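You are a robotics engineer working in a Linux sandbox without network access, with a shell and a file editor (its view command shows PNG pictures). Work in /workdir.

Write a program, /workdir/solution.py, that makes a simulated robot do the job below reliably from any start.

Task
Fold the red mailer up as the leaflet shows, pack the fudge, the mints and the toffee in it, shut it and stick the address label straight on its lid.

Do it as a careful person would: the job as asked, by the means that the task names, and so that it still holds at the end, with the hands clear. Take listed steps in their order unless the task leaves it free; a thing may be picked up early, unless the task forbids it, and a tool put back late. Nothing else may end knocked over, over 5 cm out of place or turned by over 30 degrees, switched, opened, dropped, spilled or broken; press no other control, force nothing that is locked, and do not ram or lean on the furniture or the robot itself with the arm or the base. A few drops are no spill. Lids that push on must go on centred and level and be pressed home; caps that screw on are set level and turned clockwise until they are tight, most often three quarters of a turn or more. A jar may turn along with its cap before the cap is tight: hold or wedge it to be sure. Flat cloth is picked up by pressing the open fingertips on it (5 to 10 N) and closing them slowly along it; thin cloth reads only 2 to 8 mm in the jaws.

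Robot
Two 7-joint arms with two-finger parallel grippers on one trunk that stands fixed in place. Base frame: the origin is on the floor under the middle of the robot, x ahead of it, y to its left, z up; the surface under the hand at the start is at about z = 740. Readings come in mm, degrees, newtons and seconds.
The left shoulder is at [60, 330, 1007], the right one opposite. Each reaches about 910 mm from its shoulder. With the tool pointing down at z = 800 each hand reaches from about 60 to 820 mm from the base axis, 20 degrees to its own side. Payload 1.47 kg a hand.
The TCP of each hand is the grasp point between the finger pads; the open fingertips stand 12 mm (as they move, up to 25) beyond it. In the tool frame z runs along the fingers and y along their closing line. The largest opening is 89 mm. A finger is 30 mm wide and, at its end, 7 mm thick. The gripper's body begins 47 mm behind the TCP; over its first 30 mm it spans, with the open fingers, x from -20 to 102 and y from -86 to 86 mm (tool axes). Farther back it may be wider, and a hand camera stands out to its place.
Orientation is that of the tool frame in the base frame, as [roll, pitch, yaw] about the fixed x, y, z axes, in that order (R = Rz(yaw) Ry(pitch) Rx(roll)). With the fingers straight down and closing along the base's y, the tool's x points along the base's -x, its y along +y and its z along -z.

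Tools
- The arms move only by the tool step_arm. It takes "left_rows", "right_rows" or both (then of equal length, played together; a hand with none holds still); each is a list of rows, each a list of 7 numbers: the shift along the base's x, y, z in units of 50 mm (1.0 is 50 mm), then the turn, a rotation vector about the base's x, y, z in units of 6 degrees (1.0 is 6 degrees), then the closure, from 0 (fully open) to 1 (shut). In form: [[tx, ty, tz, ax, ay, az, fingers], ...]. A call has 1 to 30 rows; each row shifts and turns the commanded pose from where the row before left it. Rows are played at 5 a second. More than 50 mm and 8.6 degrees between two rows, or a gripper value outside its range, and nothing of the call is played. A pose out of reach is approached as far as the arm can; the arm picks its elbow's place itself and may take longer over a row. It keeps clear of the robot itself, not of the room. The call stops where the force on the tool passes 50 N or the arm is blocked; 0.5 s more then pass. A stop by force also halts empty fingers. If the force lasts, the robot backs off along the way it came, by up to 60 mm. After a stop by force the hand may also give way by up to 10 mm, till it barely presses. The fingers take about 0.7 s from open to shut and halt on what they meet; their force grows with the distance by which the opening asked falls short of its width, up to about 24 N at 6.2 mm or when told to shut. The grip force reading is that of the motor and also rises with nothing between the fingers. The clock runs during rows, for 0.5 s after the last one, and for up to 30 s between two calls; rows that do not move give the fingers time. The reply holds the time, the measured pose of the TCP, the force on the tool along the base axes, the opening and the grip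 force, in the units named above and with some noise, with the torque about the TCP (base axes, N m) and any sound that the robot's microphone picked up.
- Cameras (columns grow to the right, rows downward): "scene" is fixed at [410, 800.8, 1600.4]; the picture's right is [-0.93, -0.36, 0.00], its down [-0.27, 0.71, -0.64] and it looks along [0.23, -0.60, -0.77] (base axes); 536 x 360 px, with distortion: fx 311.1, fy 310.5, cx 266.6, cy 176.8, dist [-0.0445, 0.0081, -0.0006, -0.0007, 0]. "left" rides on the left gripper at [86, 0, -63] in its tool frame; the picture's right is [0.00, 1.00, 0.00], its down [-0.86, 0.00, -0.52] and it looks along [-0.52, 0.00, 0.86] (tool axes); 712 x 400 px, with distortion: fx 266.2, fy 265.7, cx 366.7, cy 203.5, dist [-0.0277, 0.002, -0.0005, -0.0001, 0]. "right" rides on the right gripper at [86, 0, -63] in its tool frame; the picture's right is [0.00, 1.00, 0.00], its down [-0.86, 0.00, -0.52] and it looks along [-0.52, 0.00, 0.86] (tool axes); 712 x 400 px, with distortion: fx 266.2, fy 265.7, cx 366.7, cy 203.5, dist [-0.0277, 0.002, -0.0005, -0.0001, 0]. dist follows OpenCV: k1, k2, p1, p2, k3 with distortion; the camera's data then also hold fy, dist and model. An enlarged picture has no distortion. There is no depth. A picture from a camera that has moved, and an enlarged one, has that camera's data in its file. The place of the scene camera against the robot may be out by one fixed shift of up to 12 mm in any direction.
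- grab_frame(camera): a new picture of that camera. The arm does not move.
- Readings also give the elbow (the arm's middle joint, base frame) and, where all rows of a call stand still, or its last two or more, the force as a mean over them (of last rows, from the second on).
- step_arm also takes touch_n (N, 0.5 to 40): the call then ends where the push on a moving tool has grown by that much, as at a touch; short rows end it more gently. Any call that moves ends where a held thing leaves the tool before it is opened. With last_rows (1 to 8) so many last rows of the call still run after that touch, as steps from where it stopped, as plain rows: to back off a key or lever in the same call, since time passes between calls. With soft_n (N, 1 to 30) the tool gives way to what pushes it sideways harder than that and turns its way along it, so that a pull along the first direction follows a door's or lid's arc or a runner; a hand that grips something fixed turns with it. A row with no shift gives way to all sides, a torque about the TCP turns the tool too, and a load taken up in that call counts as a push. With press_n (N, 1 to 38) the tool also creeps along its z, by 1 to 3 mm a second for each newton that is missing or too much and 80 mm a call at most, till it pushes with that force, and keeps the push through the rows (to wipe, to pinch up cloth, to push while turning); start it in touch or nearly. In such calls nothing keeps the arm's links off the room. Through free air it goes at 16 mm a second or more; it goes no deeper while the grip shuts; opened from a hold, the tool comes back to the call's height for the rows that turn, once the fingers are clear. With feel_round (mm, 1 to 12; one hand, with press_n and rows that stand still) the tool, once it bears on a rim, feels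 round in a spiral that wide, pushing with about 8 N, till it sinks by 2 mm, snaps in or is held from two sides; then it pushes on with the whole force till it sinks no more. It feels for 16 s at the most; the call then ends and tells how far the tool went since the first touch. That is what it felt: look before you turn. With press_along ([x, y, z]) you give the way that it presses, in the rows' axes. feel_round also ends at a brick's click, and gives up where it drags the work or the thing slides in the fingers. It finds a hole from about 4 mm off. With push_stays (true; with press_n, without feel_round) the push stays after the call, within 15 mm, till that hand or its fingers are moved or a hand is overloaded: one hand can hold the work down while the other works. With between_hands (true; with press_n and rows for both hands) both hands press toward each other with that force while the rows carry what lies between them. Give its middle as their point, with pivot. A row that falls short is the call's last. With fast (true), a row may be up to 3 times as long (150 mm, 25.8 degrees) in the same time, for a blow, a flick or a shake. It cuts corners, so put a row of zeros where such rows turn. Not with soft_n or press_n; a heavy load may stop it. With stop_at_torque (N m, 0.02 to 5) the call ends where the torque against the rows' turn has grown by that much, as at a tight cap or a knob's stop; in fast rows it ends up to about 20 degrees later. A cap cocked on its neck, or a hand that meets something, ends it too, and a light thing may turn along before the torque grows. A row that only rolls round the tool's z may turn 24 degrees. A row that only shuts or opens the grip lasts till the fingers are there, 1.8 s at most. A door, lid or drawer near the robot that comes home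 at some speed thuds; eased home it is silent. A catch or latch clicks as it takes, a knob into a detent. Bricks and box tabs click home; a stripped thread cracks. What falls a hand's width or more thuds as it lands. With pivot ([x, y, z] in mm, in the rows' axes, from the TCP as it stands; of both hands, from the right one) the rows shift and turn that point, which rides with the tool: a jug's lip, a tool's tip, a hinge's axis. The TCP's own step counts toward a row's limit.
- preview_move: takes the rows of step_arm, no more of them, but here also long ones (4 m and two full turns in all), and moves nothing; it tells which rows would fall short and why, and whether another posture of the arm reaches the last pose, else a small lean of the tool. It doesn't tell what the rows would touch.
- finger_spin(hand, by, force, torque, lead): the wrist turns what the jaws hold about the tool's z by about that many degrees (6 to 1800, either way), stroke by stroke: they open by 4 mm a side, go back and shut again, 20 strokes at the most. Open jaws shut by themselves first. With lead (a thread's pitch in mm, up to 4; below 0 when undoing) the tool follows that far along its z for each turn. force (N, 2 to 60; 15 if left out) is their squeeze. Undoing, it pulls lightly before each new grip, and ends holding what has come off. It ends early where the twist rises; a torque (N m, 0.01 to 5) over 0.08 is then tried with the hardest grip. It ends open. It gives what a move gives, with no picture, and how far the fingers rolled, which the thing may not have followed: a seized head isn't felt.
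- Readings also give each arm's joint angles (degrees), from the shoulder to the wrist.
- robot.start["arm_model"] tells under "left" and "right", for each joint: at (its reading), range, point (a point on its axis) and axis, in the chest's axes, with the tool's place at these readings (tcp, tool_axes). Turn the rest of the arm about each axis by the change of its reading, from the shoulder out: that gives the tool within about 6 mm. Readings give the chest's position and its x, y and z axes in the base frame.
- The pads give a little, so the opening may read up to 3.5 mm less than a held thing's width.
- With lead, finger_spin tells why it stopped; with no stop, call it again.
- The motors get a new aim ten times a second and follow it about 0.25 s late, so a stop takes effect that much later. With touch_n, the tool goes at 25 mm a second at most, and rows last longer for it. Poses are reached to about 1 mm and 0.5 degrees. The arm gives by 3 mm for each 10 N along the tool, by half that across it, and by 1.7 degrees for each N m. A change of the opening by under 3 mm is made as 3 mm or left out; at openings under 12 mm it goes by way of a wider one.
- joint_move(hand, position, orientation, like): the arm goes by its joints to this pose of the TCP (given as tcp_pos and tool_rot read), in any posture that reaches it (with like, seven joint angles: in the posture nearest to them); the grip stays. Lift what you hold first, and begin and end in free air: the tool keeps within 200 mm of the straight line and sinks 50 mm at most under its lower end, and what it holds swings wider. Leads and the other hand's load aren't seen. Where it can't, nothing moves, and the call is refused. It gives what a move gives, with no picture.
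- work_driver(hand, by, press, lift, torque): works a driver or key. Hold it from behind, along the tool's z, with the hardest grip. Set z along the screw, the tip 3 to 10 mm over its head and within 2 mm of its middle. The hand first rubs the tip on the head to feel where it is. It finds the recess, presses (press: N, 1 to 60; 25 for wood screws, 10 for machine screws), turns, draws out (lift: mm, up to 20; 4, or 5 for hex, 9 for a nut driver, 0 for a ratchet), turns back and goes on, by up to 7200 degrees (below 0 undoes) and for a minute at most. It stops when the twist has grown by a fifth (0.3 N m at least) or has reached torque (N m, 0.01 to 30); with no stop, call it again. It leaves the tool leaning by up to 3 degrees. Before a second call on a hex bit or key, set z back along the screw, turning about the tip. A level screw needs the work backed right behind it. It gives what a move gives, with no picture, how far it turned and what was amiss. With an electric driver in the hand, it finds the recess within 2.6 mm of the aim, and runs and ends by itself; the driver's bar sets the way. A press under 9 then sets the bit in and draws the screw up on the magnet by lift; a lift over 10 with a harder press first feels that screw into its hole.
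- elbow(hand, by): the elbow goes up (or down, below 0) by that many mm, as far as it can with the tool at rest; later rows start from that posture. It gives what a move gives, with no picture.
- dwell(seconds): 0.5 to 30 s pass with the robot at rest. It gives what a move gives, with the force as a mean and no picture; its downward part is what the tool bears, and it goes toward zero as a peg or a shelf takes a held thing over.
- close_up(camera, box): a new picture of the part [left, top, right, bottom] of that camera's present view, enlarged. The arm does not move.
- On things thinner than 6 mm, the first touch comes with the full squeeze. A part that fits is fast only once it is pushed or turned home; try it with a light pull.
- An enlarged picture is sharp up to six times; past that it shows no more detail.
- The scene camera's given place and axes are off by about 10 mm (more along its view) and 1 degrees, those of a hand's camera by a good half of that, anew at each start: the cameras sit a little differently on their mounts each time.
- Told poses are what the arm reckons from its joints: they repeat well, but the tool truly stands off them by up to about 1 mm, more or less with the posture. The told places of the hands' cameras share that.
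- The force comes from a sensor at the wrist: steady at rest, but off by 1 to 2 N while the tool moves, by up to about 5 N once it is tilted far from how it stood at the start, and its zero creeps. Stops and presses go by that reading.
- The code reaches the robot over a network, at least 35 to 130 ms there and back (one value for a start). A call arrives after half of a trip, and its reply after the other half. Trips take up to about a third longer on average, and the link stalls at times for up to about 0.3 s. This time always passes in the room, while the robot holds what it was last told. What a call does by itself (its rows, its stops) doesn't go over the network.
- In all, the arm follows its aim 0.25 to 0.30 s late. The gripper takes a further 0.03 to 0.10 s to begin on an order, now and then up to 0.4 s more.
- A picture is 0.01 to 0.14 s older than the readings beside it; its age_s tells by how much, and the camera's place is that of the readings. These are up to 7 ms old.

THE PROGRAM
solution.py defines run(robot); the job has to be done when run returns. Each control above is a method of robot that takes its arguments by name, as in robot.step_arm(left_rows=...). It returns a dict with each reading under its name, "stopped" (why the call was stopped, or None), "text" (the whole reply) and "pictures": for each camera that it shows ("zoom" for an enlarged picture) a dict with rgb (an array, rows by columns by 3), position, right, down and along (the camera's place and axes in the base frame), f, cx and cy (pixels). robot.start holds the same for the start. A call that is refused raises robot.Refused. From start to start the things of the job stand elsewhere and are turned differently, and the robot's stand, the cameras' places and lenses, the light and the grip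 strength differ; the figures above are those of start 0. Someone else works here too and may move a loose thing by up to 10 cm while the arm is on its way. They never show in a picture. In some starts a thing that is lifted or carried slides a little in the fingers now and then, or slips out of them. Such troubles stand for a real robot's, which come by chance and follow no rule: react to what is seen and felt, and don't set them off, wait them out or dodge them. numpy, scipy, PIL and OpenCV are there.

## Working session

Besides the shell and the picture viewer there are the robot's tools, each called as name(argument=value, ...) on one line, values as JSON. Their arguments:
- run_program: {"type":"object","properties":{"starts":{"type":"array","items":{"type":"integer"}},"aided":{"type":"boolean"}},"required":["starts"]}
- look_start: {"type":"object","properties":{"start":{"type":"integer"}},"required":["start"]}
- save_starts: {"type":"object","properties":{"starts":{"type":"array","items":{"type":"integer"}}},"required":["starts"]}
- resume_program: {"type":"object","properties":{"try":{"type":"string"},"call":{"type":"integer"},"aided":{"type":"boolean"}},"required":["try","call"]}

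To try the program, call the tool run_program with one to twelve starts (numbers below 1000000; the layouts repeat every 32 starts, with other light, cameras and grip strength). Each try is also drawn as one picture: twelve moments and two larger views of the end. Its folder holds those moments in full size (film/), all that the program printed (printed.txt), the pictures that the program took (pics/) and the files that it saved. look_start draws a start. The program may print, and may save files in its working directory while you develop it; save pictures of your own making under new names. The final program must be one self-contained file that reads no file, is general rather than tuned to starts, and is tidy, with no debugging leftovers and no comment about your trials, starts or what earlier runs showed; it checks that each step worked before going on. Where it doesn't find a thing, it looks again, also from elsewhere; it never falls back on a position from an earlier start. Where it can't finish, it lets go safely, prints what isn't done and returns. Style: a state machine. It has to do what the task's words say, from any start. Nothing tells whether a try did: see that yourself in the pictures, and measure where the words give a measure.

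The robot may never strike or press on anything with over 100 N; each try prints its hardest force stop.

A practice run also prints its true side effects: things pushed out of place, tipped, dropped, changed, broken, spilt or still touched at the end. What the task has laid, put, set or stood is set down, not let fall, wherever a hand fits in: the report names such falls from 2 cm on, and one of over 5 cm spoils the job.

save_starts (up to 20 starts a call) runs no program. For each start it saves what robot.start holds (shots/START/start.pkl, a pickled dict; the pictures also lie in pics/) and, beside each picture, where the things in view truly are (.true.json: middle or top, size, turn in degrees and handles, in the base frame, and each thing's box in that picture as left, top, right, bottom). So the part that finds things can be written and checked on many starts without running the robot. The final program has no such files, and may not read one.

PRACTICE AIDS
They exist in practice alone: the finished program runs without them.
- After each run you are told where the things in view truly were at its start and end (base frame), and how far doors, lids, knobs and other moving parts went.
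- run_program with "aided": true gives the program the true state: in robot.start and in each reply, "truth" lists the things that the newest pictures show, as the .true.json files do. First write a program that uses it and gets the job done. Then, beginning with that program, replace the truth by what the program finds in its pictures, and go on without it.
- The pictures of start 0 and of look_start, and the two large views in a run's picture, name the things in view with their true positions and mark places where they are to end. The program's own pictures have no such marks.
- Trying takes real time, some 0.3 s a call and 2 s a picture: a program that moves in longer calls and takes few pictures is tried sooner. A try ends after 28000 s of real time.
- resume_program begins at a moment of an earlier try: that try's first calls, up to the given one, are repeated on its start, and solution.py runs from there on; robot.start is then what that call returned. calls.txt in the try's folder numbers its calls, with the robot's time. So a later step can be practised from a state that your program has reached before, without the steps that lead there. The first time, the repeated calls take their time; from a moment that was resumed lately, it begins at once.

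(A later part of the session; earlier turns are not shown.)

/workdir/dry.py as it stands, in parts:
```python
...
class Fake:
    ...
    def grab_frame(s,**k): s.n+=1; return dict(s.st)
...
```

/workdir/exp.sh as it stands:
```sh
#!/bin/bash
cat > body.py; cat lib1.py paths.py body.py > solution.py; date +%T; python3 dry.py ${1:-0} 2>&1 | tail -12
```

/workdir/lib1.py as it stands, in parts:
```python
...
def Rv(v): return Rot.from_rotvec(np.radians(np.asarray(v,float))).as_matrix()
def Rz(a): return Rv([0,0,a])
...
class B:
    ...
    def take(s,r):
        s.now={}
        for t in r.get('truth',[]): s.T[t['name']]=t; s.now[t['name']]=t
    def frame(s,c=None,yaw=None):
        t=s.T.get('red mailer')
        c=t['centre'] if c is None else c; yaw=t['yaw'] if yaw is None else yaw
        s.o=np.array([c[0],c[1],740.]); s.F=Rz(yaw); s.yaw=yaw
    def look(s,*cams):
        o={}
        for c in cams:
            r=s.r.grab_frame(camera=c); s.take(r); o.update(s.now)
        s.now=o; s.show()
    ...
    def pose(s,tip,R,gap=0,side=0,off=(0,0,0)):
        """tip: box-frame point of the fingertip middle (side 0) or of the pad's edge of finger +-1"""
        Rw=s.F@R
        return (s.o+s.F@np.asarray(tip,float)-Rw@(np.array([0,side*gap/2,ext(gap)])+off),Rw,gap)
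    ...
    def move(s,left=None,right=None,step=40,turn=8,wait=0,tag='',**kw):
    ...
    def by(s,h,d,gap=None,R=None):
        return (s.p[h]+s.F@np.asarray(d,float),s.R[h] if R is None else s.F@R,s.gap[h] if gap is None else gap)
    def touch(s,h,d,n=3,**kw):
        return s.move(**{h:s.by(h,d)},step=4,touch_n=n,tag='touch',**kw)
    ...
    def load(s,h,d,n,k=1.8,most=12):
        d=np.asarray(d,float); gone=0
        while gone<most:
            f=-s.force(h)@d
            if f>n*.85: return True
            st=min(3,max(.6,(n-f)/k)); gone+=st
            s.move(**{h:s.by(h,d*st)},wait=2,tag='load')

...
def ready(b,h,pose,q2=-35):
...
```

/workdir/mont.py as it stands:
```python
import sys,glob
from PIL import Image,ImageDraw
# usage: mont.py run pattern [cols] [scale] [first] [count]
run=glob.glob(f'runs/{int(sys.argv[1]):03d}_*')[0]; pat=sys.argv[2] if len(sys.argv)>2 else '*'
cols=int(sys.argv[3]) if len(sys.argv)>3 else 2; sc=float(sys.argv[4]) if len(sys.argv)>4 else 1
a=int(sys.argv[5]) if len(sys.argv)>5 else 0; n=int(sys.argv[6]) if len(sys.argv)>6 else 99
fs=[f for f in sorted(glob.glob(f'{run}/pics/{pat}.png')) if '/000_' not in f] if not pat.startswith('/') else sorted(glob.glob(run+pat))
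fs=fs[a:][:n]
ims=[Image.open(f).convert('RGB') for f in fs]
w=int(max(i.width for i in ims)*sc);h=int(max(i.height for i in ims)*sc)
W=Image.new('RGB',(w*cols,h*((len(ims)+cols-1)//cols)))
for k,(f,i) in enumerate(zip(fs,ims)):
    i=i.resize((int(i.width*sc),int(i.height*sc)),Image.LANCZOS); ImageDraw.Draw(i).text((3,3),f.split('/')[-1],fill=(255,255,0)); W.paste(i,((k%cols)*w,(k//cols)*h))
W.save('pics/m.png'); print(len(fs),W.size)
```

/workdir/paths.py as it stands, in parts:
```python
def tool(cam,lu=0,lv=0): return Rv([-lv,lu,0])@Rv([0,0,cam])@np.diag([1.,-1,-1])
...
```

```bash
cd /workdir && python3 - <<'E'
import json
T=json.load(open('shots/0/pics/000_scene.true.json'))
print({k:v for k,v in T.items() if k!='things'})
for t in T['things']:
    if not t['name'].startswith('red mailer ') or 'inside' in t['name'] or t['name'].endswith('lid'): print(t)
for s in range(32):
    D={}
    for c in ('scene','left','right'):
        for t in json.load(open(f'shots/{s}/pics/000_{c}.true.json'))['things']: D[t['name']]=t
    g=lambda n:(D[n].get('centre',D[n].get('top'))[:2],D[n]['yaw']) if n in D else None
    print(s,g('red mailer'),g('address label'),g('label stand'),g('mailer leaflet'))
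E
```

```text
{'time_s': 0.0}
{'name': 'red mailer', 'centre': [525.0, 89.0, 741.0], 'size': [206.0, 118.0, 3.0], 'yaw': -85.0, 'tilt': 0, 'foot_top_z': [740.0, 743.0], 'box': [290, 150, 332, 199]}
{'name': 'fudge', 'centre': [573.0, 452.0, 749.0], 'size': [90.0, 50.0, 19.0], 'yaw': 178.0, 'tilt': 0, 'foot_top_z': [740.0, 759.0], 'box': [246, 242, 281, 270]}
{'name': 'red mailer inside', 'top': [529.0, 90.0, 743.0], 'size': [162.0, 91.0], 'yaw': -85.0}
{'name': 'mints', 'centre': [502.0, 538.0, 749.0], 'size': [75.0, 48.0, 18.0], 'yaw': -22.0, 'tilt': 0, 'foot_top_z': [740.0, 758.0], 'box': [261, 276, 292, 308]}
{'name': 'toffee', 'centre': [504.0, -200.0, 749.0], 'size': [90.0, 48.0, 19.0], 'yaw': -159.0, 'tilt': 0, 'foot_top_z': [740.0, 759.0], 'box': [324, 117, 348, 129]}
{'name': 'address label', 'centre': [749.0, -229.0, 810.0], 'size': [64.0, 92.0, 0.0], 'yaw': -56.0, 'tilt': 0, 'foot_top_z': [809.0, 811.0], 'box': [270, 88, 295, 100]}
0 ([525.0, 89.0], -85.0) ([749.0, -229.0], -56.0) None None
1 ([462.0, -129.0], -127.0) ([575.0, -445.0], -104.0) None None
2 ([487.0, -31.0], -88.0) ([547.0, -385.0], -67.0) ([555.0, -381.0], -67.0) None
3 ([542.0, 93.0], -84.0) ([682.0, -317.0], -108.0) None None
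4 ([411.0, -45.0], -61.0) ([680.0, -353.0], -82.0) None None
5 ([547.0, -64.0], -86.0) ([690.0, -278.0], -83.0) ([699.0, -277.0], -83.0) None
6 ([463.0, -13.0], -87.0) ([585.0, -328.0], -88.0) None ([793.0, 352.0], -96.0)
7 ([635.0, -141.0], 26.0) ([585.0, -366.0], -121.0) ([593.0, -371.0], -121.0) None
8 ([574.0, -49.0], -90.0) ([757.0, -364.0], -117.0) None None
9 ([508.0, 33.0], -112.0) ([653.0, -246.0], -120.0) None None
10 ([502.0, 115.0], -114.0) ([660.0, -145.0], -93.0) None None
11 ([562.0, -24.0], -91.0) ([550.0, -373.0], -75.0) ([559.0, -370.0], -75.0) None
12 ([540.0, 12.0], -73.0) ([797.0, -299.0], -116.0) None None
13 ([452.0, -81.0], -65.0) ([551.0, -350.0], -54.0) ([558.0, -345.0], -54.0) None
14 ([530.0, -134.0], 145.0) ([678.0, -417.0], -128.0) None None
15 ([526.0, 27.0], 39.0) ([674.0, -188.0], -84.0) None None
16 ([419.0, -148.0], -72.0) ([422.0, -437.0], -85.0) ([431.0, -436.0], -85.0) None
17 ([414.0, 116.0], -118.0) ([550.0, -248.0], -80.0) None None
18 ([520.0, 41.0], -116.0) ([695.0, -230.0], -74.0) None None
19 ([528.0, -42.0], -59.0) ([630.0, -412.0], -76.0) None None
20 ([592.0, -49.0], -114.0) ([779.0, -431.0], -106.0) None None
21 ([527.0, 19.0], -88.0) ([570.0, -351.0], -73.0) None None
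22 ([420.0, -77.0], -100.0) ([512.0, -435.0], -88.0) ([521.0, -435.0], -88.0) None
23 ([492.0, -5.0], -111.0) ([638.0, -324.0], -109.0) ([647.0, -327.0], -109.0) None
24 ([588.0, 4.0], -87.0) ([692.0, -392.0], -90.0) None None
25 ([547.0, 3.0], -116.0) ([725.0, -295.0], -124.0) ([732.0, -300.0], -124.0) None
26 ([436.0, -88.0], -83.0) ([578.0, -375.0], -68.0) None None
27 ([445.0, 1.0], -77.0) ([606.0, -236.0], -128.0) None None
28 ([552.0, 88.0], -99.0) ([699.0, -251.0], -123.0) None None
29 ([552.0, 17.0], -114.0) ([803.0, -319.0], -129.0) None None
30 ([443.0, 14.0], -112.0) ([557.0, -362.0], -92.0) None None
31 ([462.0, 13.0], -79.0) ([657.0, -375.0], -113.0) None None
```

```bash
cd /workdir && ls pics; tail -3 runs/046_start0/calls.txt
```

```text
a.png
all0.png
all1.png
b.png
c.png
g.png
m.png
top0.png
top1.png
320 522.1 s grab_frame
321 522.2 s grab_frame
322 522.2 s grab_frame
```

```bash
cd /workdir && cat >> paths.py <<'E'
def zoom(b,h,P,half):
    r=b.r.grab_frame(camera=h); b.take(r); c=r['pictures'][h]; d=np.asarray(P,float)-c['position']; z=d@c['along']
    x=c['cx']+c['f']*(d@c['right'])/z; y=c['cy']+c['f']*(d@c['down'])/z; w=half*c['f']/z
    b.r.close_up(camera=h,box=[int(max(0,x-w)),int(max(0,y-w*.56)),int(min(712,x+w)),int(min(400,y+w*.56))])
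E
./exp.sh runs/046_start0/state.pkl <<'E'
def go(robot):
    b=B(robot); b.gap[R_]=0; b.frame((749,-229),-56)
    b.move(right=b.pose((0,-60,200),tool(-90,0,-20),88)); zoom(b,R_,(749,-229,810),80)
    ready(b,R_,b.pose((0,-120,150),tool(90,0,-50),88))
    b.move(right=b.pose((0,-90,100),tool(90,0,-50),88)); zoom(b,R_,(749,-229,810),80)
    b.move(right=b.pose((80,-50,130),tool(180,50,0),88))
    b.move(right=b.pose((80,-50,30),tool(180,75,0),88)); zoom(b,R_,(749,-229,810),80)
    print(b.T['address label'],b.T['label stand'])
E
```

```text
20:29:03
    with contextlib.redirect_stdout(io.StringIO()): S.run(f)
                                                    ~~~~~^^^
  File "/workdir/solution.py", line 119, in run
    try: go(robot)
         ~~^^^^^^^
  File "/workdir/solution.py", line 396, in go
    b.move(right=b.pose((0,-60,200),tool(-90,0,-20),88)); zoom(b,R_,(749,-229,810),80)
                                                          ~~~~^^^^^^^^^^^^^^^^^^^^^^^^
  File "/workdir/solution.py", line 391, in zoom
    r=b.r.grab_frame(camera=h); b.take(r); c=r['pictures'][h]; d=np.asarray(P,float)-c['position']; z=d@c['along']
                                             ~^^^^^^^^^^^^
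KeyError: 'pictures'
```

resume_program(try="046_start0", call=322, aided=true)

```text
start 0: the program ran to its end; ended at 535 s after 8 calls; force stops 0; side effects: none; picture: runs/047_start0/film.png
truly, at the start (base frame, mm): red mailer middle [525.0, 89.0, 741.0], turned -85.0 degrees; fudge middle [573.0, 452.0, 749.0], turned 178.0 degrees; red mailer inside top [529.0, 90.0, 743.0], turned -85.0 degrees; mints middle [502.0, 538.0, 749.0], turned -22.0 degrees; toffee middle [504.0, -200.0, 749.0], turned -159.0 degrees; address label middle [749.0, -229.0, 810.0], turned -56.0 degrees; red mailer right wall top middle [540.0, -75.0, 741.0], turned to 0.0 degrees (shut 90.0, open 0.0); red mailer right outer wall middle [537.0, -43.0, 741.0], turned to -0.0 degrees (shut 90.0, open 0.0); red mailer right inner wall middle [543.0, -107.0, 741.0], turned to 0.0 degrees (shut 90.0, open 0.0); red mailer right back ear middle [623.0, -28.0, 741.0], turned to 0.0 degrees (shut 90.0, open 0.0); red mailer right front ear middle [450.0, -44.0, 741.0], turned to -0.0 degrees (shut 90.0, open 0.0); red mailer left front ear middle [426.0, 206.0, 741.0], turned to -0.0 degrees (shut 90.0, open 0.0); red mailer right lid wing middle [710.0, -7.0, 741.0], turned to 0.0 degrees (shut 90.0, open 0.0); red mailer back wall middle [612.0, 97.0, 741.0], turned to -0.0 degrees (shut 90.0, open 0.0); red mailer front wall middle [437.0, 81.0, 741.0], turned to 0.0 degrees (shut 90.0, open 0.0); red mailer left inner wall middle [506.0, 285.0, 741.0], turned to 0.0 degrees (shut 90.0, open 0.0)
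truly, at the end (base frame, mm): red mailer middle [463.0, 72.0, 741.0], turned -84.0 degrees; fudge middle [460.0, 136.0, 752.0], turned -175.0 degrees; mints middle [464.0, 74.0, 752.0], turned 5.0 degrees; address label middle [749.0, -229.0, 810.0], turned -56.0 degrees; label stand middle [757.0, -224.0, 775.0], turned -56.0 degrees; red mailer left wall top middle [453.0, 172.0, 800.0], turned to 81.8 degrees (shut 90.0, open 0.0); red mailer left outer wall middle [452.0, 175.0, 771.0], turned to 89.6 degrees (shut 90.0, open 0.0); red mailer left lid wing middle [454.0, 164.0, 776.0], turned to 89.5 degrees (shut 90.0, open 0.0); red mailer back wall middle [521.0, 79.0, 771.0], turned to 90.8 degrees (shut 90.0, open 0.0); red mailer lid middle [464.0, 72.0, 797.0], turned to 91.5 degrees (shut 90.0, open 0.0); red mailer tuck flap middle [407.0, 66.0, 769.0], turned to 88.0 degrees (shut 90.0, open 0.0); red mailer front wall middle [404.0, 66.0, 770.0], turned to 89.6 degrees (shut 90.0, open 0.0); red mailer right wall top middle [474.0, -27.0, 800.0], turned to 85.5 degrees (shut 90.0, open 0.0); red mailer right inner wall middle [473.0, -23.0, 772.0], turned to 93.8 degrees (shut 90.0, open 0.0); red mailer right outer wall middle [474.0, -31.0, 771.0], turned to 89.5 degrees (shut 90.0, open 0.0); mailer leaflet middle [907.0, 414.0, 873.0], turned -99.0 degrees
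truly, parts that move: red mailer right wall top turns from 90 (shut) to 0 (open) degrees: 0 at the start, 0 to 85.5 on the way, 85.5 at the end; red mailer right outer wall turns from 90 (shut) to 0 (open) degrees: -0 at the start, -0 to 89.5 on the way, 89.5 at the end; red mailer right inner wall turns from 90 (shut) to 0 (open) degrees: 0 at the start, 0 to 93.8 on the way, 93.8 at the end; red mailer right back ear turns from 90 (shut) to 0 (open) degrees: 0 at the start, 0 to 0 on the way, 0 at the end; red mailer right front ear turns from 90 (shut) to 0 (open) degrees: -0 at the start, -0 to -0 on the way, -0 at the end; red mailer left front ear turns from 90 (shut) to 0 (open) degrees: -0 at the start, -0 to 89.5 on the way, 89.5 at the end; red mailer right lid wing turns from 90 (shut) to 0 (open) degrees: 0 at the start, 0 to 91 on the way, 91 at the end; red mailer back wall turns from 90 (shut) to 0 (open) degrees: -0 at the start, -0 to 91.3 on the way, 90.8 at the end
ready right [ 109.2  -38.5 -106.5  133.4   17.8   -4.9  -67. ] [ 108.9  -38.6 -107.   133.7   13.1   -4.8  -62.8] [171.0, -498.1, 1226.1] 531.4
  NOTE ['right hand out of reach, approached as far as the arm can: row 9 (row 9: the arm is stretched; short by 4.0 mm and 3.0 degrees)']
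 535.0 SHORT      l [-485.2   99.5  125.6] F[ 0.4  0.4 -0.6] g50.0 | r [ 57.  -62.3 119.9] F[-0.3 -0.3  0.5] g87.7
```

```bash
cd /workdir && python3 mont.py 47 '*' 2 1; ls runs/047_start0/pics
```

```text
5 (1424, 1200)
379_scene.json
379_scene.png
381_right.json
381_right.png
382_zoom.json
382_zoom.png
385_right.json
385_right.png
386_zoom.json
386_zoom.png
```

View /workdir/pics/m.png

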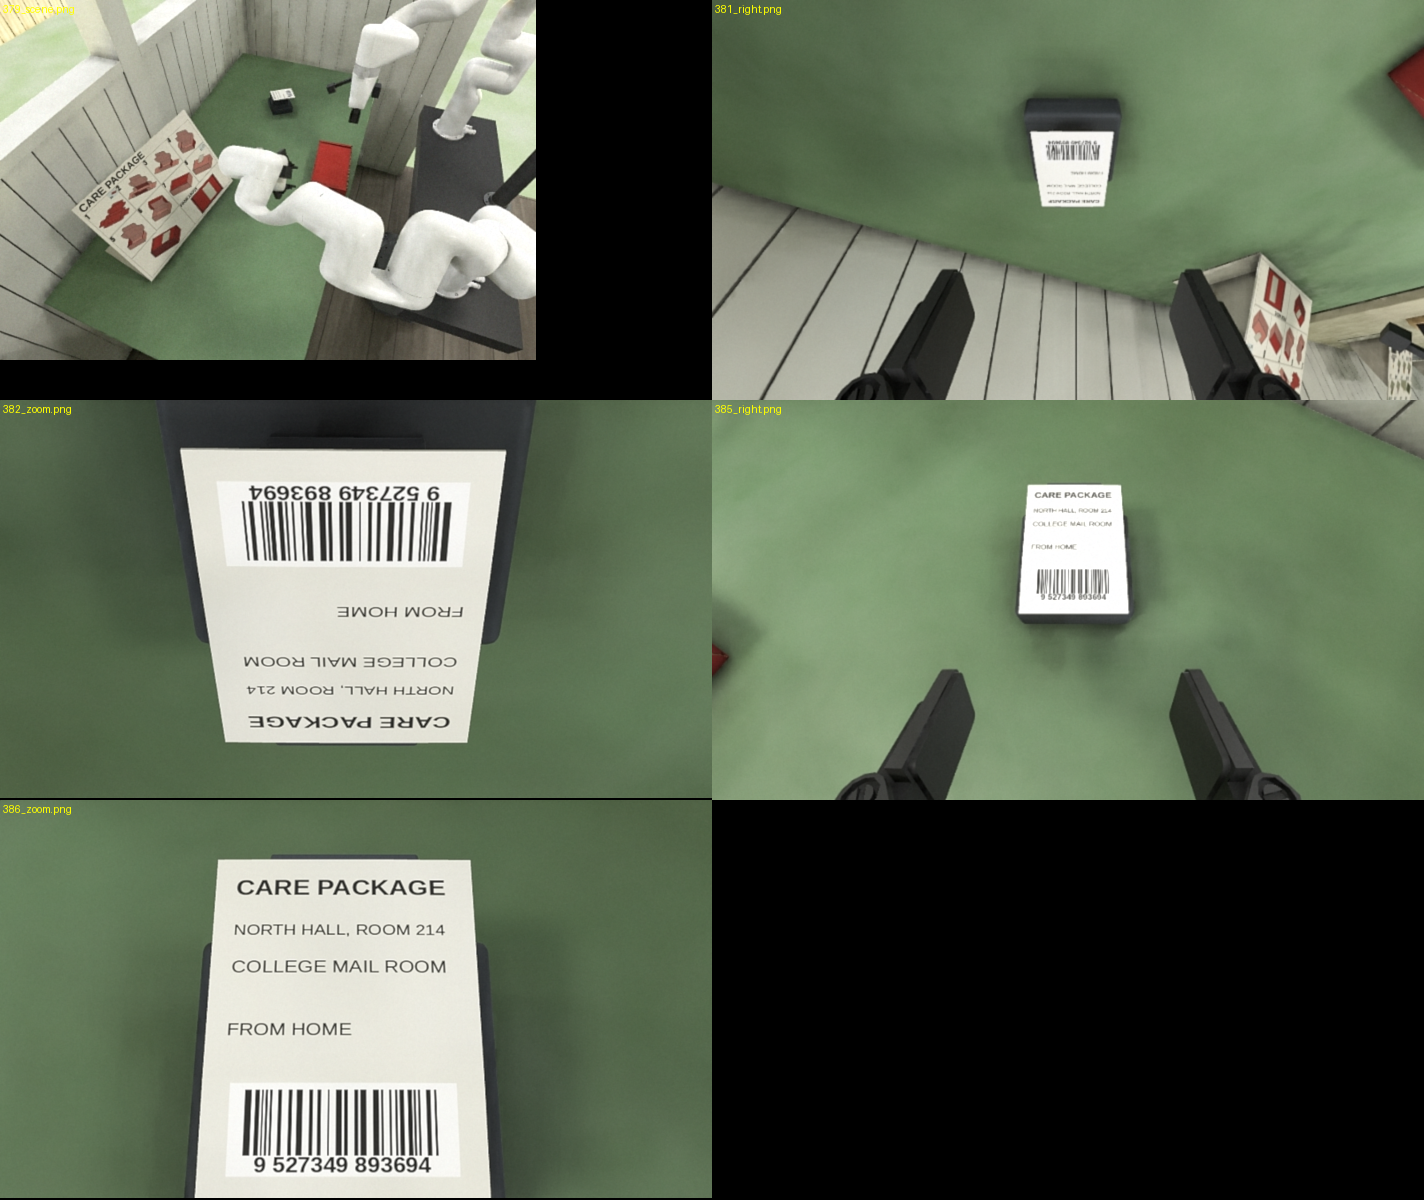

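```bash
cd /workdir && cat > body.py <<'E'
def go(robot):
    b=B(robot); b.gap[R_]=0; b.frame((749,-229),-56)
    ready(b,R_,b.pose((0,-120,150),tool(90,0,-50),88))
    b.move(right=b.pose((0,-120,60),tool(90,0,-60),88))
    b.move(right=b.pose((0,-110,50),Rv([70,0,0])@tool(0),88)); zoom(b,R_,(749,-229,790),80)
    b.move(right=b.pose((0,-130,55),Rv([80,0,0])@tool(0),88)); zoom(b,R_,(749,-229,790),80)
    b.move(right=b.pose((40,-100,55),Rv([0,0,30])@Rv([80,0,0])@tool(0),88)); zoom(b,R_,(749,-229,790),80)
E
cat lib1.py paths.py body.py > solution.py
```

```text
(no output)
```

resume_program(try="046_start0", call=322, aided=true)

```text
start 0: the program ran to its end; ended at 532 s after 11 calls; force stops 1, the hardest at 50 N; side effects: none; picture: runs/048_start0/film.png
truly, at the start (base frame, mm): red mailer middle [525.0, 89.0, 741.0], turned -85.0 degrees; fudge middle [573.0, 452.0, 749.0], turned 178.0 degrees; red mailer inside top [529.0, 90.0, 743.0], turned -85.0 degrees; mints middle [502.0, 538.0, 749.0], turned -22.0 degrees; toffee middle [504.0, -200.0, 749.0], turned -159.0 degrees; address label middle [749.0, -229.0, 810.0], turned -56.0 degrees; red mailer right wall top middle [540.0, -75.0, 741.0], turned to 0.0 degrees (shut 90.0, open 0.0); red mailer right outer wall middle [537.0, -43.0, 741.0], turned to -0.0 degrees (shut 90.0, open 0.0); red mailer right inner wall middle [543.0, -107.0, 741.0], turned to 0.0 degrees (shut 90.0, open 0.0); red mailer right back ear middle [623.0, -28.0, 741.0], turned to 0.0 degrees (shut 90.0, open 0.0); red mailer right front ear middle [450.0, -44.0, 741.0], turned to -0.0 degrees (shut 90.0, open 0.0); red mailer left front ear middle [426.0, 206.0, 741.0], turned to -0.0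 degrees (shut 90.0, open 0.0); red mailer right lid wing middle [710.0, -7.0, 741.0], turned to 0.0 degrees (shut 90.0, open 0.0); red mailer back wall middle [612.0, 97.0, 741.0], turned to -0.0 degrees (shut 90.0, open 0.0); red mailer front wall middle [437.0, 81.0, 741.0], turned to 0.0 degrees (shut 90.0, open 0.0); red mailer left inner wall middle [506.0, 285.0, 741.0], turned to 0.0 degrees (shut 90.0, open 0.0)
truly, at the end (base frame, mm): red mailer middle [463.0, 72.0, 741.0], turned -84.0 degrees; address label middle [749.0, -229.0, 810.0], turned -56.0 degrees; label stand middle [757.0, -224.0, 775.0], turned -56.0 degrees; red mailer left back ear middle [485.0, 175.0, 769.0], turned to 89.5 degrees (shut 90.0, open 0.0); red mailer left wall top middle [453.0, 172.0, 800.0], turned to 81.8 degrees (shut 90.0, open 0.0); red mailer left outer wall middle [452.0, 175.0, 771.0], turned to 89.6 degrees (shut 90.0, open 0.0); red mailer left lid wing middle [454.0, 164.0, 776.0], turned to 89.5 degrees (shut 90.0, open 0.0); red mailer left inner wall middle [453.0, 168.0, 772.0], turned to 97.4 degrees (shut 90.0, open 0.0); red mailer back wall middle [521.0, 79.0, 771.0], turned to 90.8 degrees (shut 90.0, open 0.0); red mailer lid middle [464.0, 72.0, 797.0], turned to 91.5 degrees (shut 90.0, open 0.0); red mailer front wall middle [404.0, 66.0, 770.0], turned to 89.6 degrees (shut 90.0, open 0.0); red mailer right wall top middle [474.0, -27.0, 800.0], turned to 85.5 degrees (shut 90.0, open 0.0); red mailer right inner wall middle [473.0, -23.0, 772.0], turned to 93.8 degrees (shut 90.0, open 0.0); red mailer right outer wall middle [474.0, -31.0, 771.0], turned to 89.5 degrees (shut 90.0, open 0.0); mailer leaflet middle [907.0, 414.0, 873.0],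 turned -99.0 degrees
truly, parts that move: red mailer right wall top turns from 90 (shut) to 0 (open) degrees: 0 at the start, 0 to 85.5 on the way, 85.5 at the end; red mailer right outer wall turns from 90 (shut) to 0 (open) degrees: -0 at the start, -0 to 89.5 on the way, 89.5 at the end; red mailer right inner wall turns from 90 (shut) to 0 (open) degrees: 0 at the start, 0 to 93.8 on the way, 93.8 at the end; red mailer right back ear turns from 90 (shut) to 0 (open) degrees: 0 at the start, 0 to 0 on the way, 0 at the end; red mailer right front ear turns from 90 (shut) to 0 (open) degrees: -0 at the start, -0 to -0 on the way, -0 at the end; red mailer left front ear turns from 90 (shut) to 0 (open) degrees: -0 at the start, -0 to -0 on the way, -0 at the end; red mailer right lid wing turns from 90 (shut) to 0 (open) degrees: 0 at the start, 0 to 91 on the way, 91 at the end; red mailer back wall turns from 90 (shut) to 0 (open) degrees: -0 at the start, -0 to 90.8 on the way, 90.8 at the end
ready right [ 109.2  -38.5 -106.5  133.4   17.8   -4.9  -67. ] [ 108.8  -39.  -106.7  133.8   14.5   -5.5  -64.3] [171.0, -499.0, 1225.2] 524.9
  NOTE ['stopped in row 4 (right hand): the force on the tool passed its limit at 50 N (the readings are from after the stop); the commanded pose is now the measured one']
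```

```bash
cd /workdir && python3 mont.py 48 '*zoom' 2 1; ls runs/048_start0/pics
```

```text
3 (1424, 796)
380_scene.json
380_scene.png
384_right.json
384_right.png
385_zoom.json
385_zoom.png
387_right.json
387_right.png
388_zoom.json
388_zoom.png
390_right.json
390_right.png
391_zoom.json
391_zoom.png
```

View /workdir/pics/m.png

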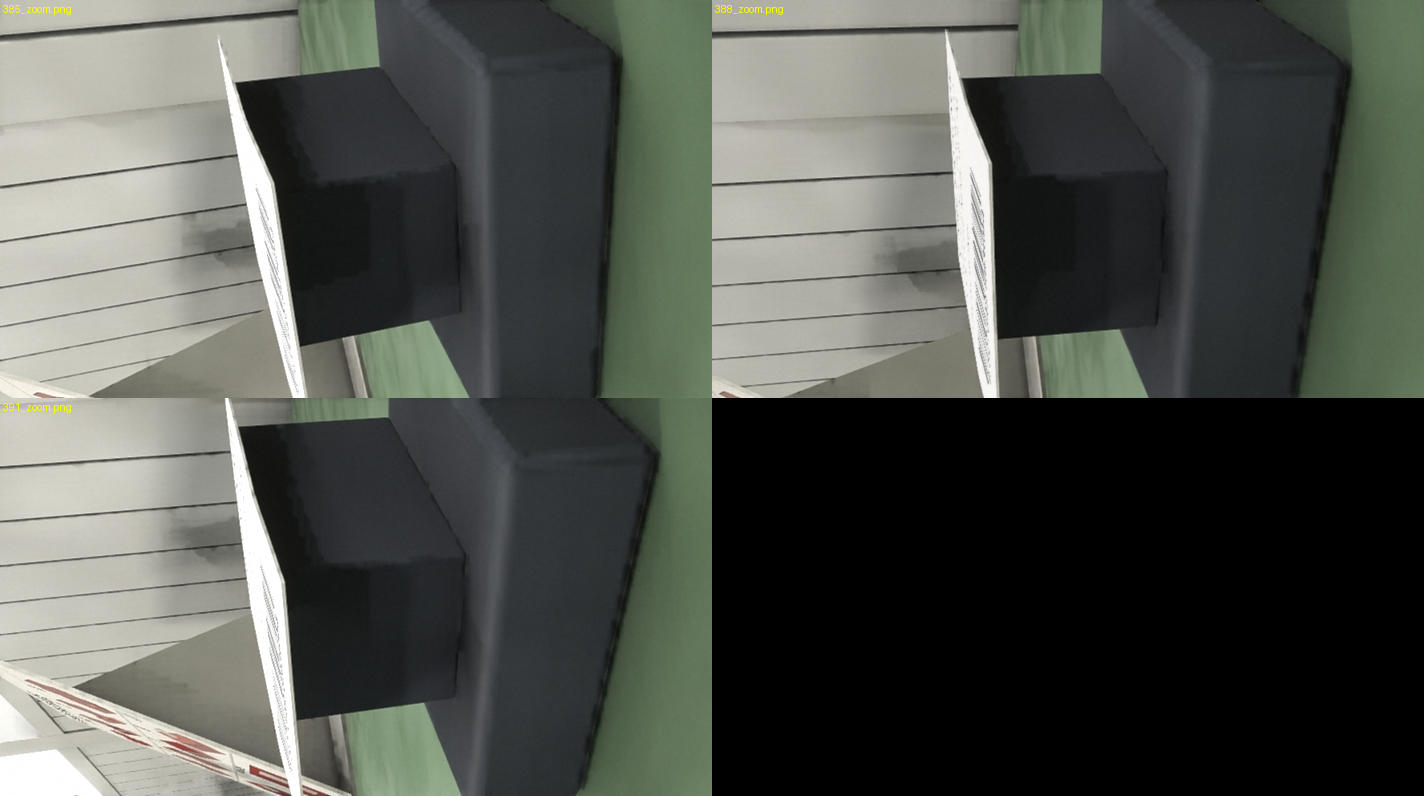

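```bash
cd /workdir && cat > t.py <<'E'
from vis import *
from lib1 import Rz
np.set_printoptions(suppress=True,precision=1)
def ray(n,x,y,run='048'):
    c=load(f'runs/{run}_start0/pics/{n}_zoom.png'); d=np.array(c['along'])+np.array(c['right'])*(x-c['cx'])/c['f']+np.array(c['down'])*(y-c['cy'])/c['f']
    return np.array(c['position']),d/np.linalg.norm(d)
def tri(rs):
    A=sum(np.eye(3)-np.outer(d,d) for p,d in rs); b=sum((np.eye(3)-np.outer(d,d))@p for p,d in rs); X=np.linalg.solve(A,b)
    return Rz(-56).T@(X-[749,-229,740])
def onz(r,z):
    p,d=r; return Rz(-56).T@(p+d*(740+z-p[2])/d[2]-[749,-229,740])
print('post front right bottom',tri([ray(385,455,166),ray(388,455,170),ray(391,465,158)]))
print('post front left bottom',tri([ray(385,460,312),ray(388,446,325),ray(391,455,298)]))
print('post back right bottom',tri([ray(385,380,67),ray(388,389,74),ray(391,388,20)]))
print('base front right top',tri([ray(385,488,68),ray(388,494,65),ray(391,512,62)]))
print('base front right bottom',tri([ray(385,618,58),ray(388,636,66),ray(391,658,57)]))
print('label front right',tri([ray(385,274,184),ray(388,279,163),ray(391,285,184)]))
print('label back right',tri([ray(385,219,36),ray(388,234,30)]))
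for p in ((180,50),(506,50),(225,342),(468,342),(272,36),(423,36),(278,345),(416,345)): print(p,onz(ray(382,*p,'047'),70))
for p in ((218,60),(471,60),(271,55),(417,55)): print(p,onz(ray(386,*p,'047'),70))
E
python3 t.py
```

```text
post front right bottom [ 17.1 -26.3  35.1]
post front left bottom [-21.7 -20.5  33.4]
post back right bottom [16.  45.  34.2]
base front right top [ 40.4 -37.5  31.9]
base front right bottom [ 39.7 -38.2   6.1]
label front right [ 28.7 -48.1  71.4]
label back right [23.6 62.9 72.5]
(180, 50) [ 34.6 -41.3  70. ]
(506, 50) [-29.2 -41.6  70. ]
(225, 342) [35.2 51.1 70. ]
(468, 342) [-29.1  50.9  70. ]
(272, 36) [ 16.4 -44.6  70. ]
(423, 36) [-12.8 -44.8  70. ]
(278, 345) [21.3 52.4 70. ]
(416, 345) [-15.4  52.2  70. ]
(218, 60) [-34.6  40.7  70. ]
(471, 60) [28.  40.7 70. ]
(271, 55) [-21.6  42.3  70. ]
(417, 55) [14.7 42.2 70. ]
```

```bash
cd /workdir && cat > body.py <<'E'
def go(robot):
    b=B(robot); b.gap[R_]=0
    b.frame((463,72),-84); b.move(left=b.pose((-200,60,220),tool(90,10),50))
    b.frame((749,-229),-56); R=Rv([45,0,0])@tool(0); C=(749,-229,810)
    ready(b,R_,b.pose((0,-90,170),R,26),q2=-10)
    b.move(right=b.pose((0,-65,70.5),R,26),step=25); 
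    b.move(right=b.pose((0,-33,70.5),R,26),step=8,wait=1,tag='in'); zoom(b,R_,C,70)
    b.move(right=b.pose((0,-32,70.5),R,0),step=1,wait=3,tag='grip'); zoom(b,R_,C,70); print(b.now.get('address label'))
    for d in ((0,0,5),(0,2,8),(0,3,12),(0,3,15),(0,0,25)):
        b.move(right=b.by(R_,d),step=4,wait=2,tag='up'); zoom(b,R_,np.array(C)+[0,0,15],80); print(b.now.get('address label'))
E
cat lib1.py paths.py body.py > solution.py
```

```text
(no output)
```

resume_program(try="046_start0", call=322, aided=true)

```text
start 0: the program ran to its end; ended at 542 s after 24 calls; force stops 0; side effects: care label is still touched; picture: runs/049_start0/film.png
truly, at the start (base frame, mm): red mailer middle [525.0, 89.0, 741.0], turned -85.0 degrees; fudge middle [573.0, 452.0, 749.0], turned 178.0 degrees; red mailer inside top [529.0, 90.0, 743.0], turned -85.0 degrees; mints middle [502.0, 538.0, 749.0], turned -22.0 degrees; toffee middle [504.0, -200.0, 749.0], turned -159.0 degrees; address label middle [749.0, -229.0, 810.0], turned -56.0 degrees; red mailer right wall top middle [540.0, -75.0, 741.0], turned to 0.0 degrees (shut 90.0, open 0.0); red mailer right outer wall middle [537.0, -43.0, 741.0], turned to -0.0 degrees (shut 90.0, open 0.0); red mailer right inner wall middle [543.0, -107.0, 741.0], turned to 0.0 degrees (shut 90.0, open 0.0); red mailer right back ear middle [623.0, -28.0, 741.0], turned to 0.0 degrees (shut 90.0, open 0.0); red mailer right front ear middle [450.0, -44.0, 741.0], turned to -0.0 degrees (shut 90.0, open 0.0); red mailer left front ear middle [426.0, 206.0, 741.0], turned to -0.0 degrees (shut 90.0, open 0.0); red mailer right lid wing middle [710.0, -7.0, 741.0], turned to 0.0 degrees (shut 90.0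, open 0.0); red mailer back wall middle [612.0, 97.0, 741.0], turned to -0.0 degrees (shut 90.0, open 0.0); red mailer front wall middle [437.0, 81.0, 741.0], turned to 0.0 degrees (shut 90.0, open 0.0); red mailer left inner wall middle [506.0, 285.0, 741.0], turned to 0.0 degrees (shut 90.0, open 0.0)
truly, at the end (base frame, mm): red mailer middle [463.0, 72.0, 741.0], turned -84.0 degrees; address label middle [746.0, -231.0, 851.0], turned -56.0 degrees; label stand middle [757.0, -225.0, 775.0], turned -56.0 degrees; red mailer left wall top middle [453.0, 172.0, 800.0], turned to 81.8 degrees (shut 90.0, open 0.0); red mailer left back ear middle [485.0, 175.0, 769.0], turned to 89.5 degrees (shut 90.0, open 0.0); red mailer left outer wall middle [452.0, 175.0, 771.0], turned to 89.6 degrees (shut 90.0, open 0.0); red mailer left lid wing middle [454.0, 164.0, 776.0], turned to 89.5 degrees (shut 90.0, open 0.0); red mailer lid middle [464.0, 72.0, 797.0], turned to 91.5 degrees (shut 90.0, open 0.0); red mailer back wall middle [521.0, 79.0, 771.0], turned to 90.8 degrees (shut 90.0, open 0.0); red mailer front wall middle [404.0, 66.0, 770.0], turned to 89.6 degrees (shut 90.0, open 0.0); red mailer right wall top middle [474.0, -27.0, 800.0], turned to 85.5 degrees (shut 90.0, open 0.0); red mailer right outer wall middle [474.0, -31.0, 771.0], turned to 89.5 degrees (shut 90.0, open 0.0); red mailer right inner wall middle [473.0, -23.0, 772.0], turned to 93.8 degrees (shut 90.0, open 0.0)
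truly, parts that move: red mailer right wall top turns from 90 (shut) to 0 (open) degrees: 0 at the start, 0 to 85.5 on the way, 85.5 at the end; red mailer right outer wall turns from 90 (shut) to 0 (open) degrees: -0 at the start, -0 to 89.5 on the way, 89.5 at the end; red mailer right inner wall turns from 90 (shut) to 0 (open) degrees: 0 at the start, 0 to 93.8 on the way, 93.8 at the end; red mailer right back ear turns from 90 (shut) to 0 (open) degrees: 0 at the start, 0 to 0 on the way, 0 at the end; red mailer right front ear turns from 90 (shut) to 0 (open) degrees: -0 at the start, -0 to -0 on the way, -0 at the end; red mailer left front ear turns from 90 (shut) to 0 (open) degrees: -0 at the start, -0 to -0 on the way, -0 at the end; red mailer right lid wing turns from 90 (shut) to 0 (open) degrees: 0 at the start, 0 to 91 on the way, 91 at the end; red mailer back wall turns from 90 (shut) to 0 (open) degrees: -0 at the start, -0 to 90.8 on the way, 90.8 at the end
ready right [ 115.   -29.7 -111.2  127.2   10.1    4.9   38. ] [ 115.   -29.7 -111.2  127.    10.6    5.5   37.3] [173.1, -455.8, 1251.8] 526.4
 529.7 in         r [ -0.2 -33.   70.7] F[-0.8 -0.2  0.8] g26.5
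 531.9 grip       r [ -0.  -28.2  82.3] F[-2.2 -1.5 14.6] g0.7
{'name': 'address label', 'centre': [752.0, -227.0, 821.0], 'size': [64.0, 92.0, 0.0], 'yaw': -56.0, 'tilt': 0, 'foot_top_z': [810.0, 832.0]}
 533.5 up         r [  0.  -28.   82.3] F[-0.5  4.   7.4] g0.7
{'name': 'address label', 'centre': [752.0, -227.0, 821.0], 'size': [64.0, 92.0, 0.0], 'yaw': -56.0, 'tilt': 0, 'foot_top_z': [810.0, 832.0]}
 535.2 up         r [ -0.4 -29.9  83.6] F[-0.6 -0.2  0.4] g0.3
{'name': 'address label', 'centre': [750.0, -228.0, 822.0], 'size': [64.0, 92.0, 0.0], 'yaw': -56.0, 'tilt': 1, 'foot_top_z': [810.0, 833.0]}
 537.2 up         r [  0.2 -27.1  95.6] F[-0.8  0.1  0.2] g0.3
{'name': 'address label', 'centre': [753.0, -227.0, 828.0], 'size': [64.0, 92.0, 0.0], 'yaw': -56.0, 'tilt': 20, 'foot_top_z': [810.0, 845.0]}
 539.2 up         r [ -0.5 -23.8 110.8] F[-0.6 -0.3  0.3] g0.3
{'name': 'address label', 'centre': [753.0, -226.0, 835.0], 'size': [64.0, 92.0, 0.0], 'yaw': -56.0, 'tilt': 32, 'foot_top_z': [810.0, 860.0]}
 541.8 up         r [ -0.3 -24.  136.2] F[-0.5 -0.1  0.4] g0.3
{'name': 'address label', 'centre': [746.0, -231.0, 851.0], 'size': [64.0, 92.0, 0.0], 'yaw': -56.0, 'tilt': 51, 'foot_top_z': [816.0, 886.0]}
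```

```bash
cd /workdir && python3 mont.py 49 '*zoom' 3 0.65
```

```text
7 (1386, 774)
```

View /workdir/pics/m.png

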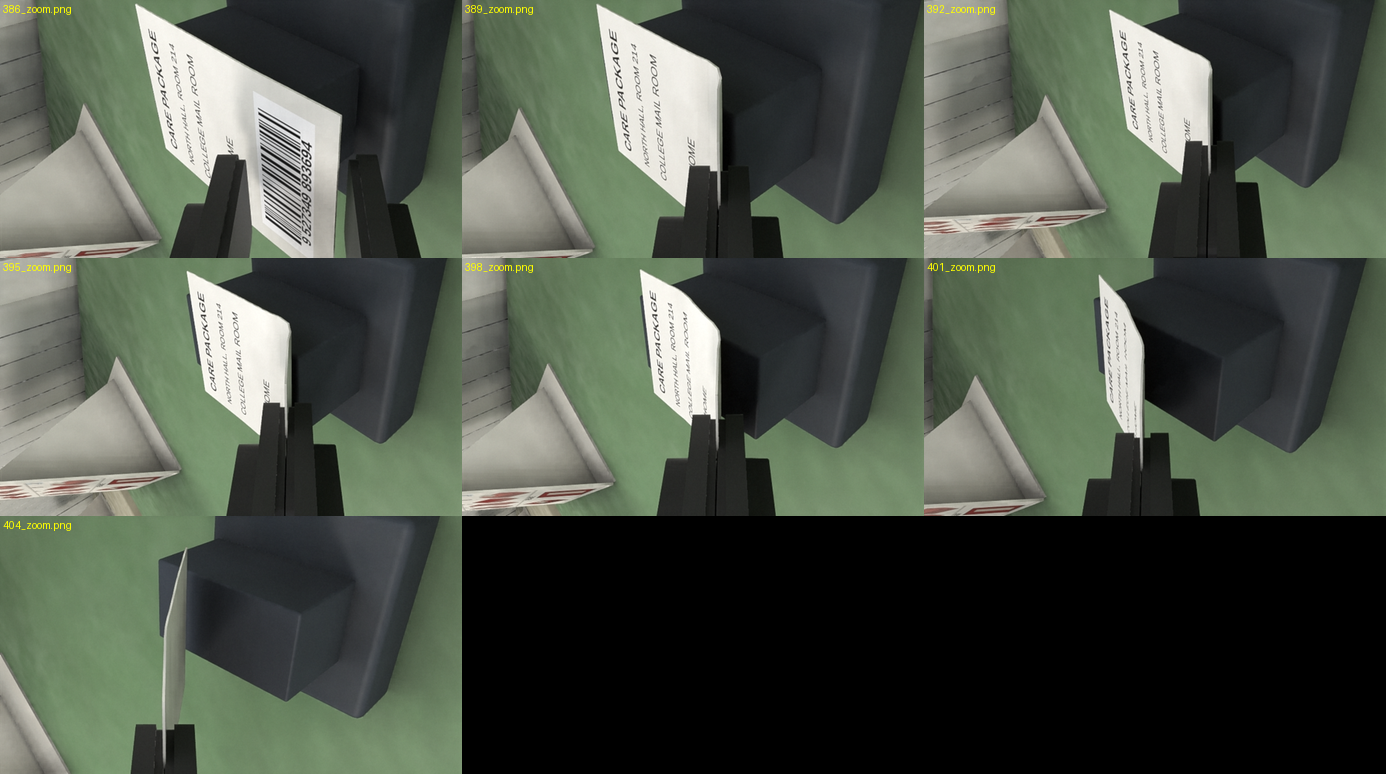

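```bash
cd /workdir && tail -1 runs/049_start0/calls.txt; cat > body.py <<'E'
def go(robot):
    b=B(robot); b.gap[R_]=0; b.gap[L]=50
    b.move(right=b.by(R_,(0,0,40)))
    b.frame((463,72),-84); R=Rv([45,0,0])@tool(0); C=(463,72,810); Z=59.5
    def rep():
        b.take(b.r.grab_frame(camera='right')); t=b.now.get('address label'); print('   ',b.F.T@(np.array(t['centre'])-b.o),t['yaw'],t['tilt'],t['foot_top_z'])
    b.move(right=[b.pose((150,0,170),R,0),b.pose((0,3,150),R,0)],step=25); rep()
    for v,z in ((3,64),(-3,52),(-12,38),(-19,24),(-23,14)):
        b.move(right=b.pose((0,v,Z+z),R,0),step=4,wait=1,tag='lay'); rep()
    zoom(b,R_,C,80)
    RL=tool(-90,-25,10)
    b.move(left=[b.pose((-80,40,130),RL,0),b.pose((0,28,80),RL,0)]); b.touch(L,(0,0,-25),4); rep()
    b.move(right=b.by(R_,(0,0,2),14),wait=3,tag='open'); rep()
    b.move(right=[b.by(R_,(0,-25,12)),b.by(R_,(0,-40,30))],step=8,tag='out'); rep(); zoom(b,R_,C,80)
    b.move(right=b.by(R_,(120,0,80)))
    for v in (0,-30):
        b.move(left=[b.by(L,(0,0,12)),b.pose((0,v,72),RL,0)]); b.touch(L,(0,0,-25),4); rep()
    b.move(left=b.by(L,(0,0,60))); b.move(left=b.pose((0,-60,200),tool(-90,-10,0),88)); zoom(b,L,C,120); rep(); b.look('left')
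E
cat lib1.py paths.py body.py > solution.py
```

```text
346 542.0 s close_up
```

resume_program(try="049_start0", call=346, aided=true)

```text
start 0: the program ran to its end; ended at 580 s after 37 calls; force stops 0; side effects: none; picture: runs/050_start0/film.png
truly, at the start (base frame, mm): red mailer middle [525.0, 89.0, 741.0], turned -85.0 degrees; fudge middle [573.0, 452.0, 749.0], turned 178.0 degrees; red mailer inside top [529.0, 90.0, 743.0], turned -85.0 degrees; mints middle [502.0, 538.0, 749.0], turned -22.0 degrees; toffee middle [504.0, -200.0, 749.0], turned -159.0 degrees; address label middle [749.0, -229.0, 810.0], turned -56.0 degrees; red mailer right wall top middle [540.0, -75.0, 741.0], turned to 0.0 degrees (shut 90.0, open 0.0); red mailer right outer wall middle [537.0, -43.0, 741.0], turned to -0.0 degrees (shut 90.0, open 0.0); red mailer right inner wall middle [543.0, -107.0, 741.0], turned to 0.0 degrees (shut 90.0, open 0.0); red mailer right back ear middle [623.0, -28.0, 741.0], turned to 0.0 degrees (shut 90.0, open 0.0); red mailer right front ear middle [450.0, -44.0, 741.0], turned to -0.0 degrees (shut 90.0, open 0.0); red mailer left front ear middle [426.0, 206.0, 741.0], turned to -0.0 degrees (shut 90.0, open 0.0); red mailer right lid wing middle [710.0, -7.0, 741.0], turned to 0.0 degrees (shut 90.0, open 0.0); red mailer back wall middle [612.0, 97.0, 741.0], turned to -0.0 degrees (shut 90.0, open 0.0); red mailer front wall middle [437.0, 81.0, 741.0], turned to 0.0 degrees (shut 90.0, open 0.0); red mailer left inner wall middle [506.0, 285.0, 741.0], turned to 0.0 degrees (shut 90.0, open 0.0)
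truly, at the end (base frame, mm): address label middle [467.0, 73.0, 800.0], turned -84.0 degrees; red mailer right wall top middle [470.0, -27.0, 800.0], turned to 85.5 degrees (shut 90.0, open 0.0); red mailer lid middle [460.0, 72.0, 797.0], turned to 91.5 degrees (shut 90.0, open 0.0); red mailer front wall middle [401.0, 66.0, 770.0], turned to 89.6 degrees (shut 90.0, open 0.0); red mailer tuck flap middle [404.0, 67.0, 769.0], turned to 88.0 degrees (shut 90.0, open 0.0); red mailer right lid wing middle [469.0, -19.0, 776.0], turned to 91.0 degrees (shut 90.0, open 0.0); red mailer right outer wall middle [470.0, -31.0, 771.0], turned to 89.5 degrees (shut 90.0, open 0.0); red mailer right inner wall middle [470.0, -23.0, 772.0], turned to 93.8 degrees (shut 90.0, open 0.0); red mailer left wall top middle [449.0, 172.0, 800.0], turned to 81.8 degrees (shut 90.0, open 0.0); red mailer left lid wing middle [450.0, 164.0, 776.0], turned to 89.5 degrees (shut 90.0, open 0.0); red mailer left inner wall middle [449.0, 168.0, 772.0], turned to 97.4 degrees (shut 90.0, open 0.0); red mailer back wall middle [518.0, 79.0, 771.0], turned to 90.8 degrees (shut 90.0, open 0.0); red mailer left outer wall middle [449.0, 175.0, 771.0], turned to 89.6 degrees (shut 90.0, open 0.0); label stand middle [757.0, -225.0, 775.0], turned -56.0 degrees
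truly, parts that move: red mailer right wall top turns from 90 (shut) to 0 (open) degrees: 0 at the start, 0 to 85.5 on the way, 85.5 at the end; red mailer right outer wall turns from 90 (shut) to 0 (open) degrees: -0 at the start, -0 to 89.5 on the way, 89.5 at the end; red mailer right inner wall turns from 90 (shut) to 0 (open) degrees: 0 at the start, 0 to 93.8 on the way, 93.8 at the end; red mailer right back ear turns from 90 (shut) to 0 (open) degrees: 0 at the start, 0 to 0 on the way, 0 at the end; red mailer right front ear turns from 90 (shut) to 0 (open) degrees: -0 at the start, -0 to 89.5 on the way, 89.5 at the end; red mailer left front ear turns from 90 (shut) to 0 (open) degrees: -0 at the start, -0 to 89.5 on the way, 89.5 at the end; red mailer right lid wing turns from 90 (shut) to 0 (open) degrees: 0 at the start, 0 to 91 on the way, 91 at the end; red mailer back wall turns from 90 (shut) to 0 (open) degrees: -0 at the start, -0 to 90.8 on the way, 90.8 at the end
    [ -0.6  23.2 123. ] -84.0 51 [828.0, 898.0]
 551.3 lay        r [ -0.5   2.6 122.7] F[-0.6 -0.2  0.3] g0.3
    [-0.6 23.2 97. ] -84.0 51 [802.0, 872.0]
 553.0 lay        r [  0.1  -3.7 110.2] F[-0.2 -0.2  0.7] g0.3
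    [ 0.3 22.1 90. ] -84.0 39 [801.0, 860.0]
 554.9 lay        r [  0.  -13.2  96.7] F[-0.1 -0.3  0.5] g0.3
    [-0.2 17.1 84. ] -84.0 28 [801.0, 846.0]
 556.6 lay        r [  0.1 -19.5  82.2] F[-0.7  0.7  0.3] g0.3
    [ 0.3 12.  76. ] -84.0 15 [801.0, 832.0]
 558.1 lay        r [ -0.3 -23.4  72.8] F[-0.4  0.4  0.7] g0.3
    [-0.1  9.1 71. ] -84.0 3 [800.0, 822.0]
 566.3 touch      l [ 1.3 28.3 65.3] F[-0.4  0.1  0.6] g0.0
    [-0.1  9.1 71. ] -84.0 1 [800.0, 822.0]
 567.8 open       r [ -0.5 -22.9  74.3] F[-0.3 -0.2  0.4] g13.9
    [-0.3  7.1 69. ] -84.0 1 [800.0, 818.0]
 569.9 out        r [  0.  -62.7 104.5] F[-0.5 -0.1  0.4] g13.9
    [-0.6  4.1 61. ] -84.0 1 [799.0, 802.0]
 574.1 touch      l [-0.3  0.  64.3] F[-0.2  0.3 -0.5] g0.0
    [-0.6  4.1 60. ] -84.0 2 [797.0, 802.0]
 576.9 touch      l [  0.3 -29.5  62.8] F[-0.3  0.2  0.9] g0.0
    [-0.6  4.1 60. ] -84.0 2 [797.0, 802.0]
    [-0.6  4.1 60. ] -84.0 2 [797.0, 802.0]
  TRUTH back_wall=91 front_wall=90 Linner_wall=97 Llid_wing=90 Louter_wall=90 Lwall_top=82 lid=92 Rinner_wall=94 Rlid_wing=91 Router_wall=90 Rwall_top=86 tuck_flap=88
```

```bash
cd /workdir && python3 mont.py 50 '*zoom' 2 0.9
```

```text
4 (1280, 716)
```

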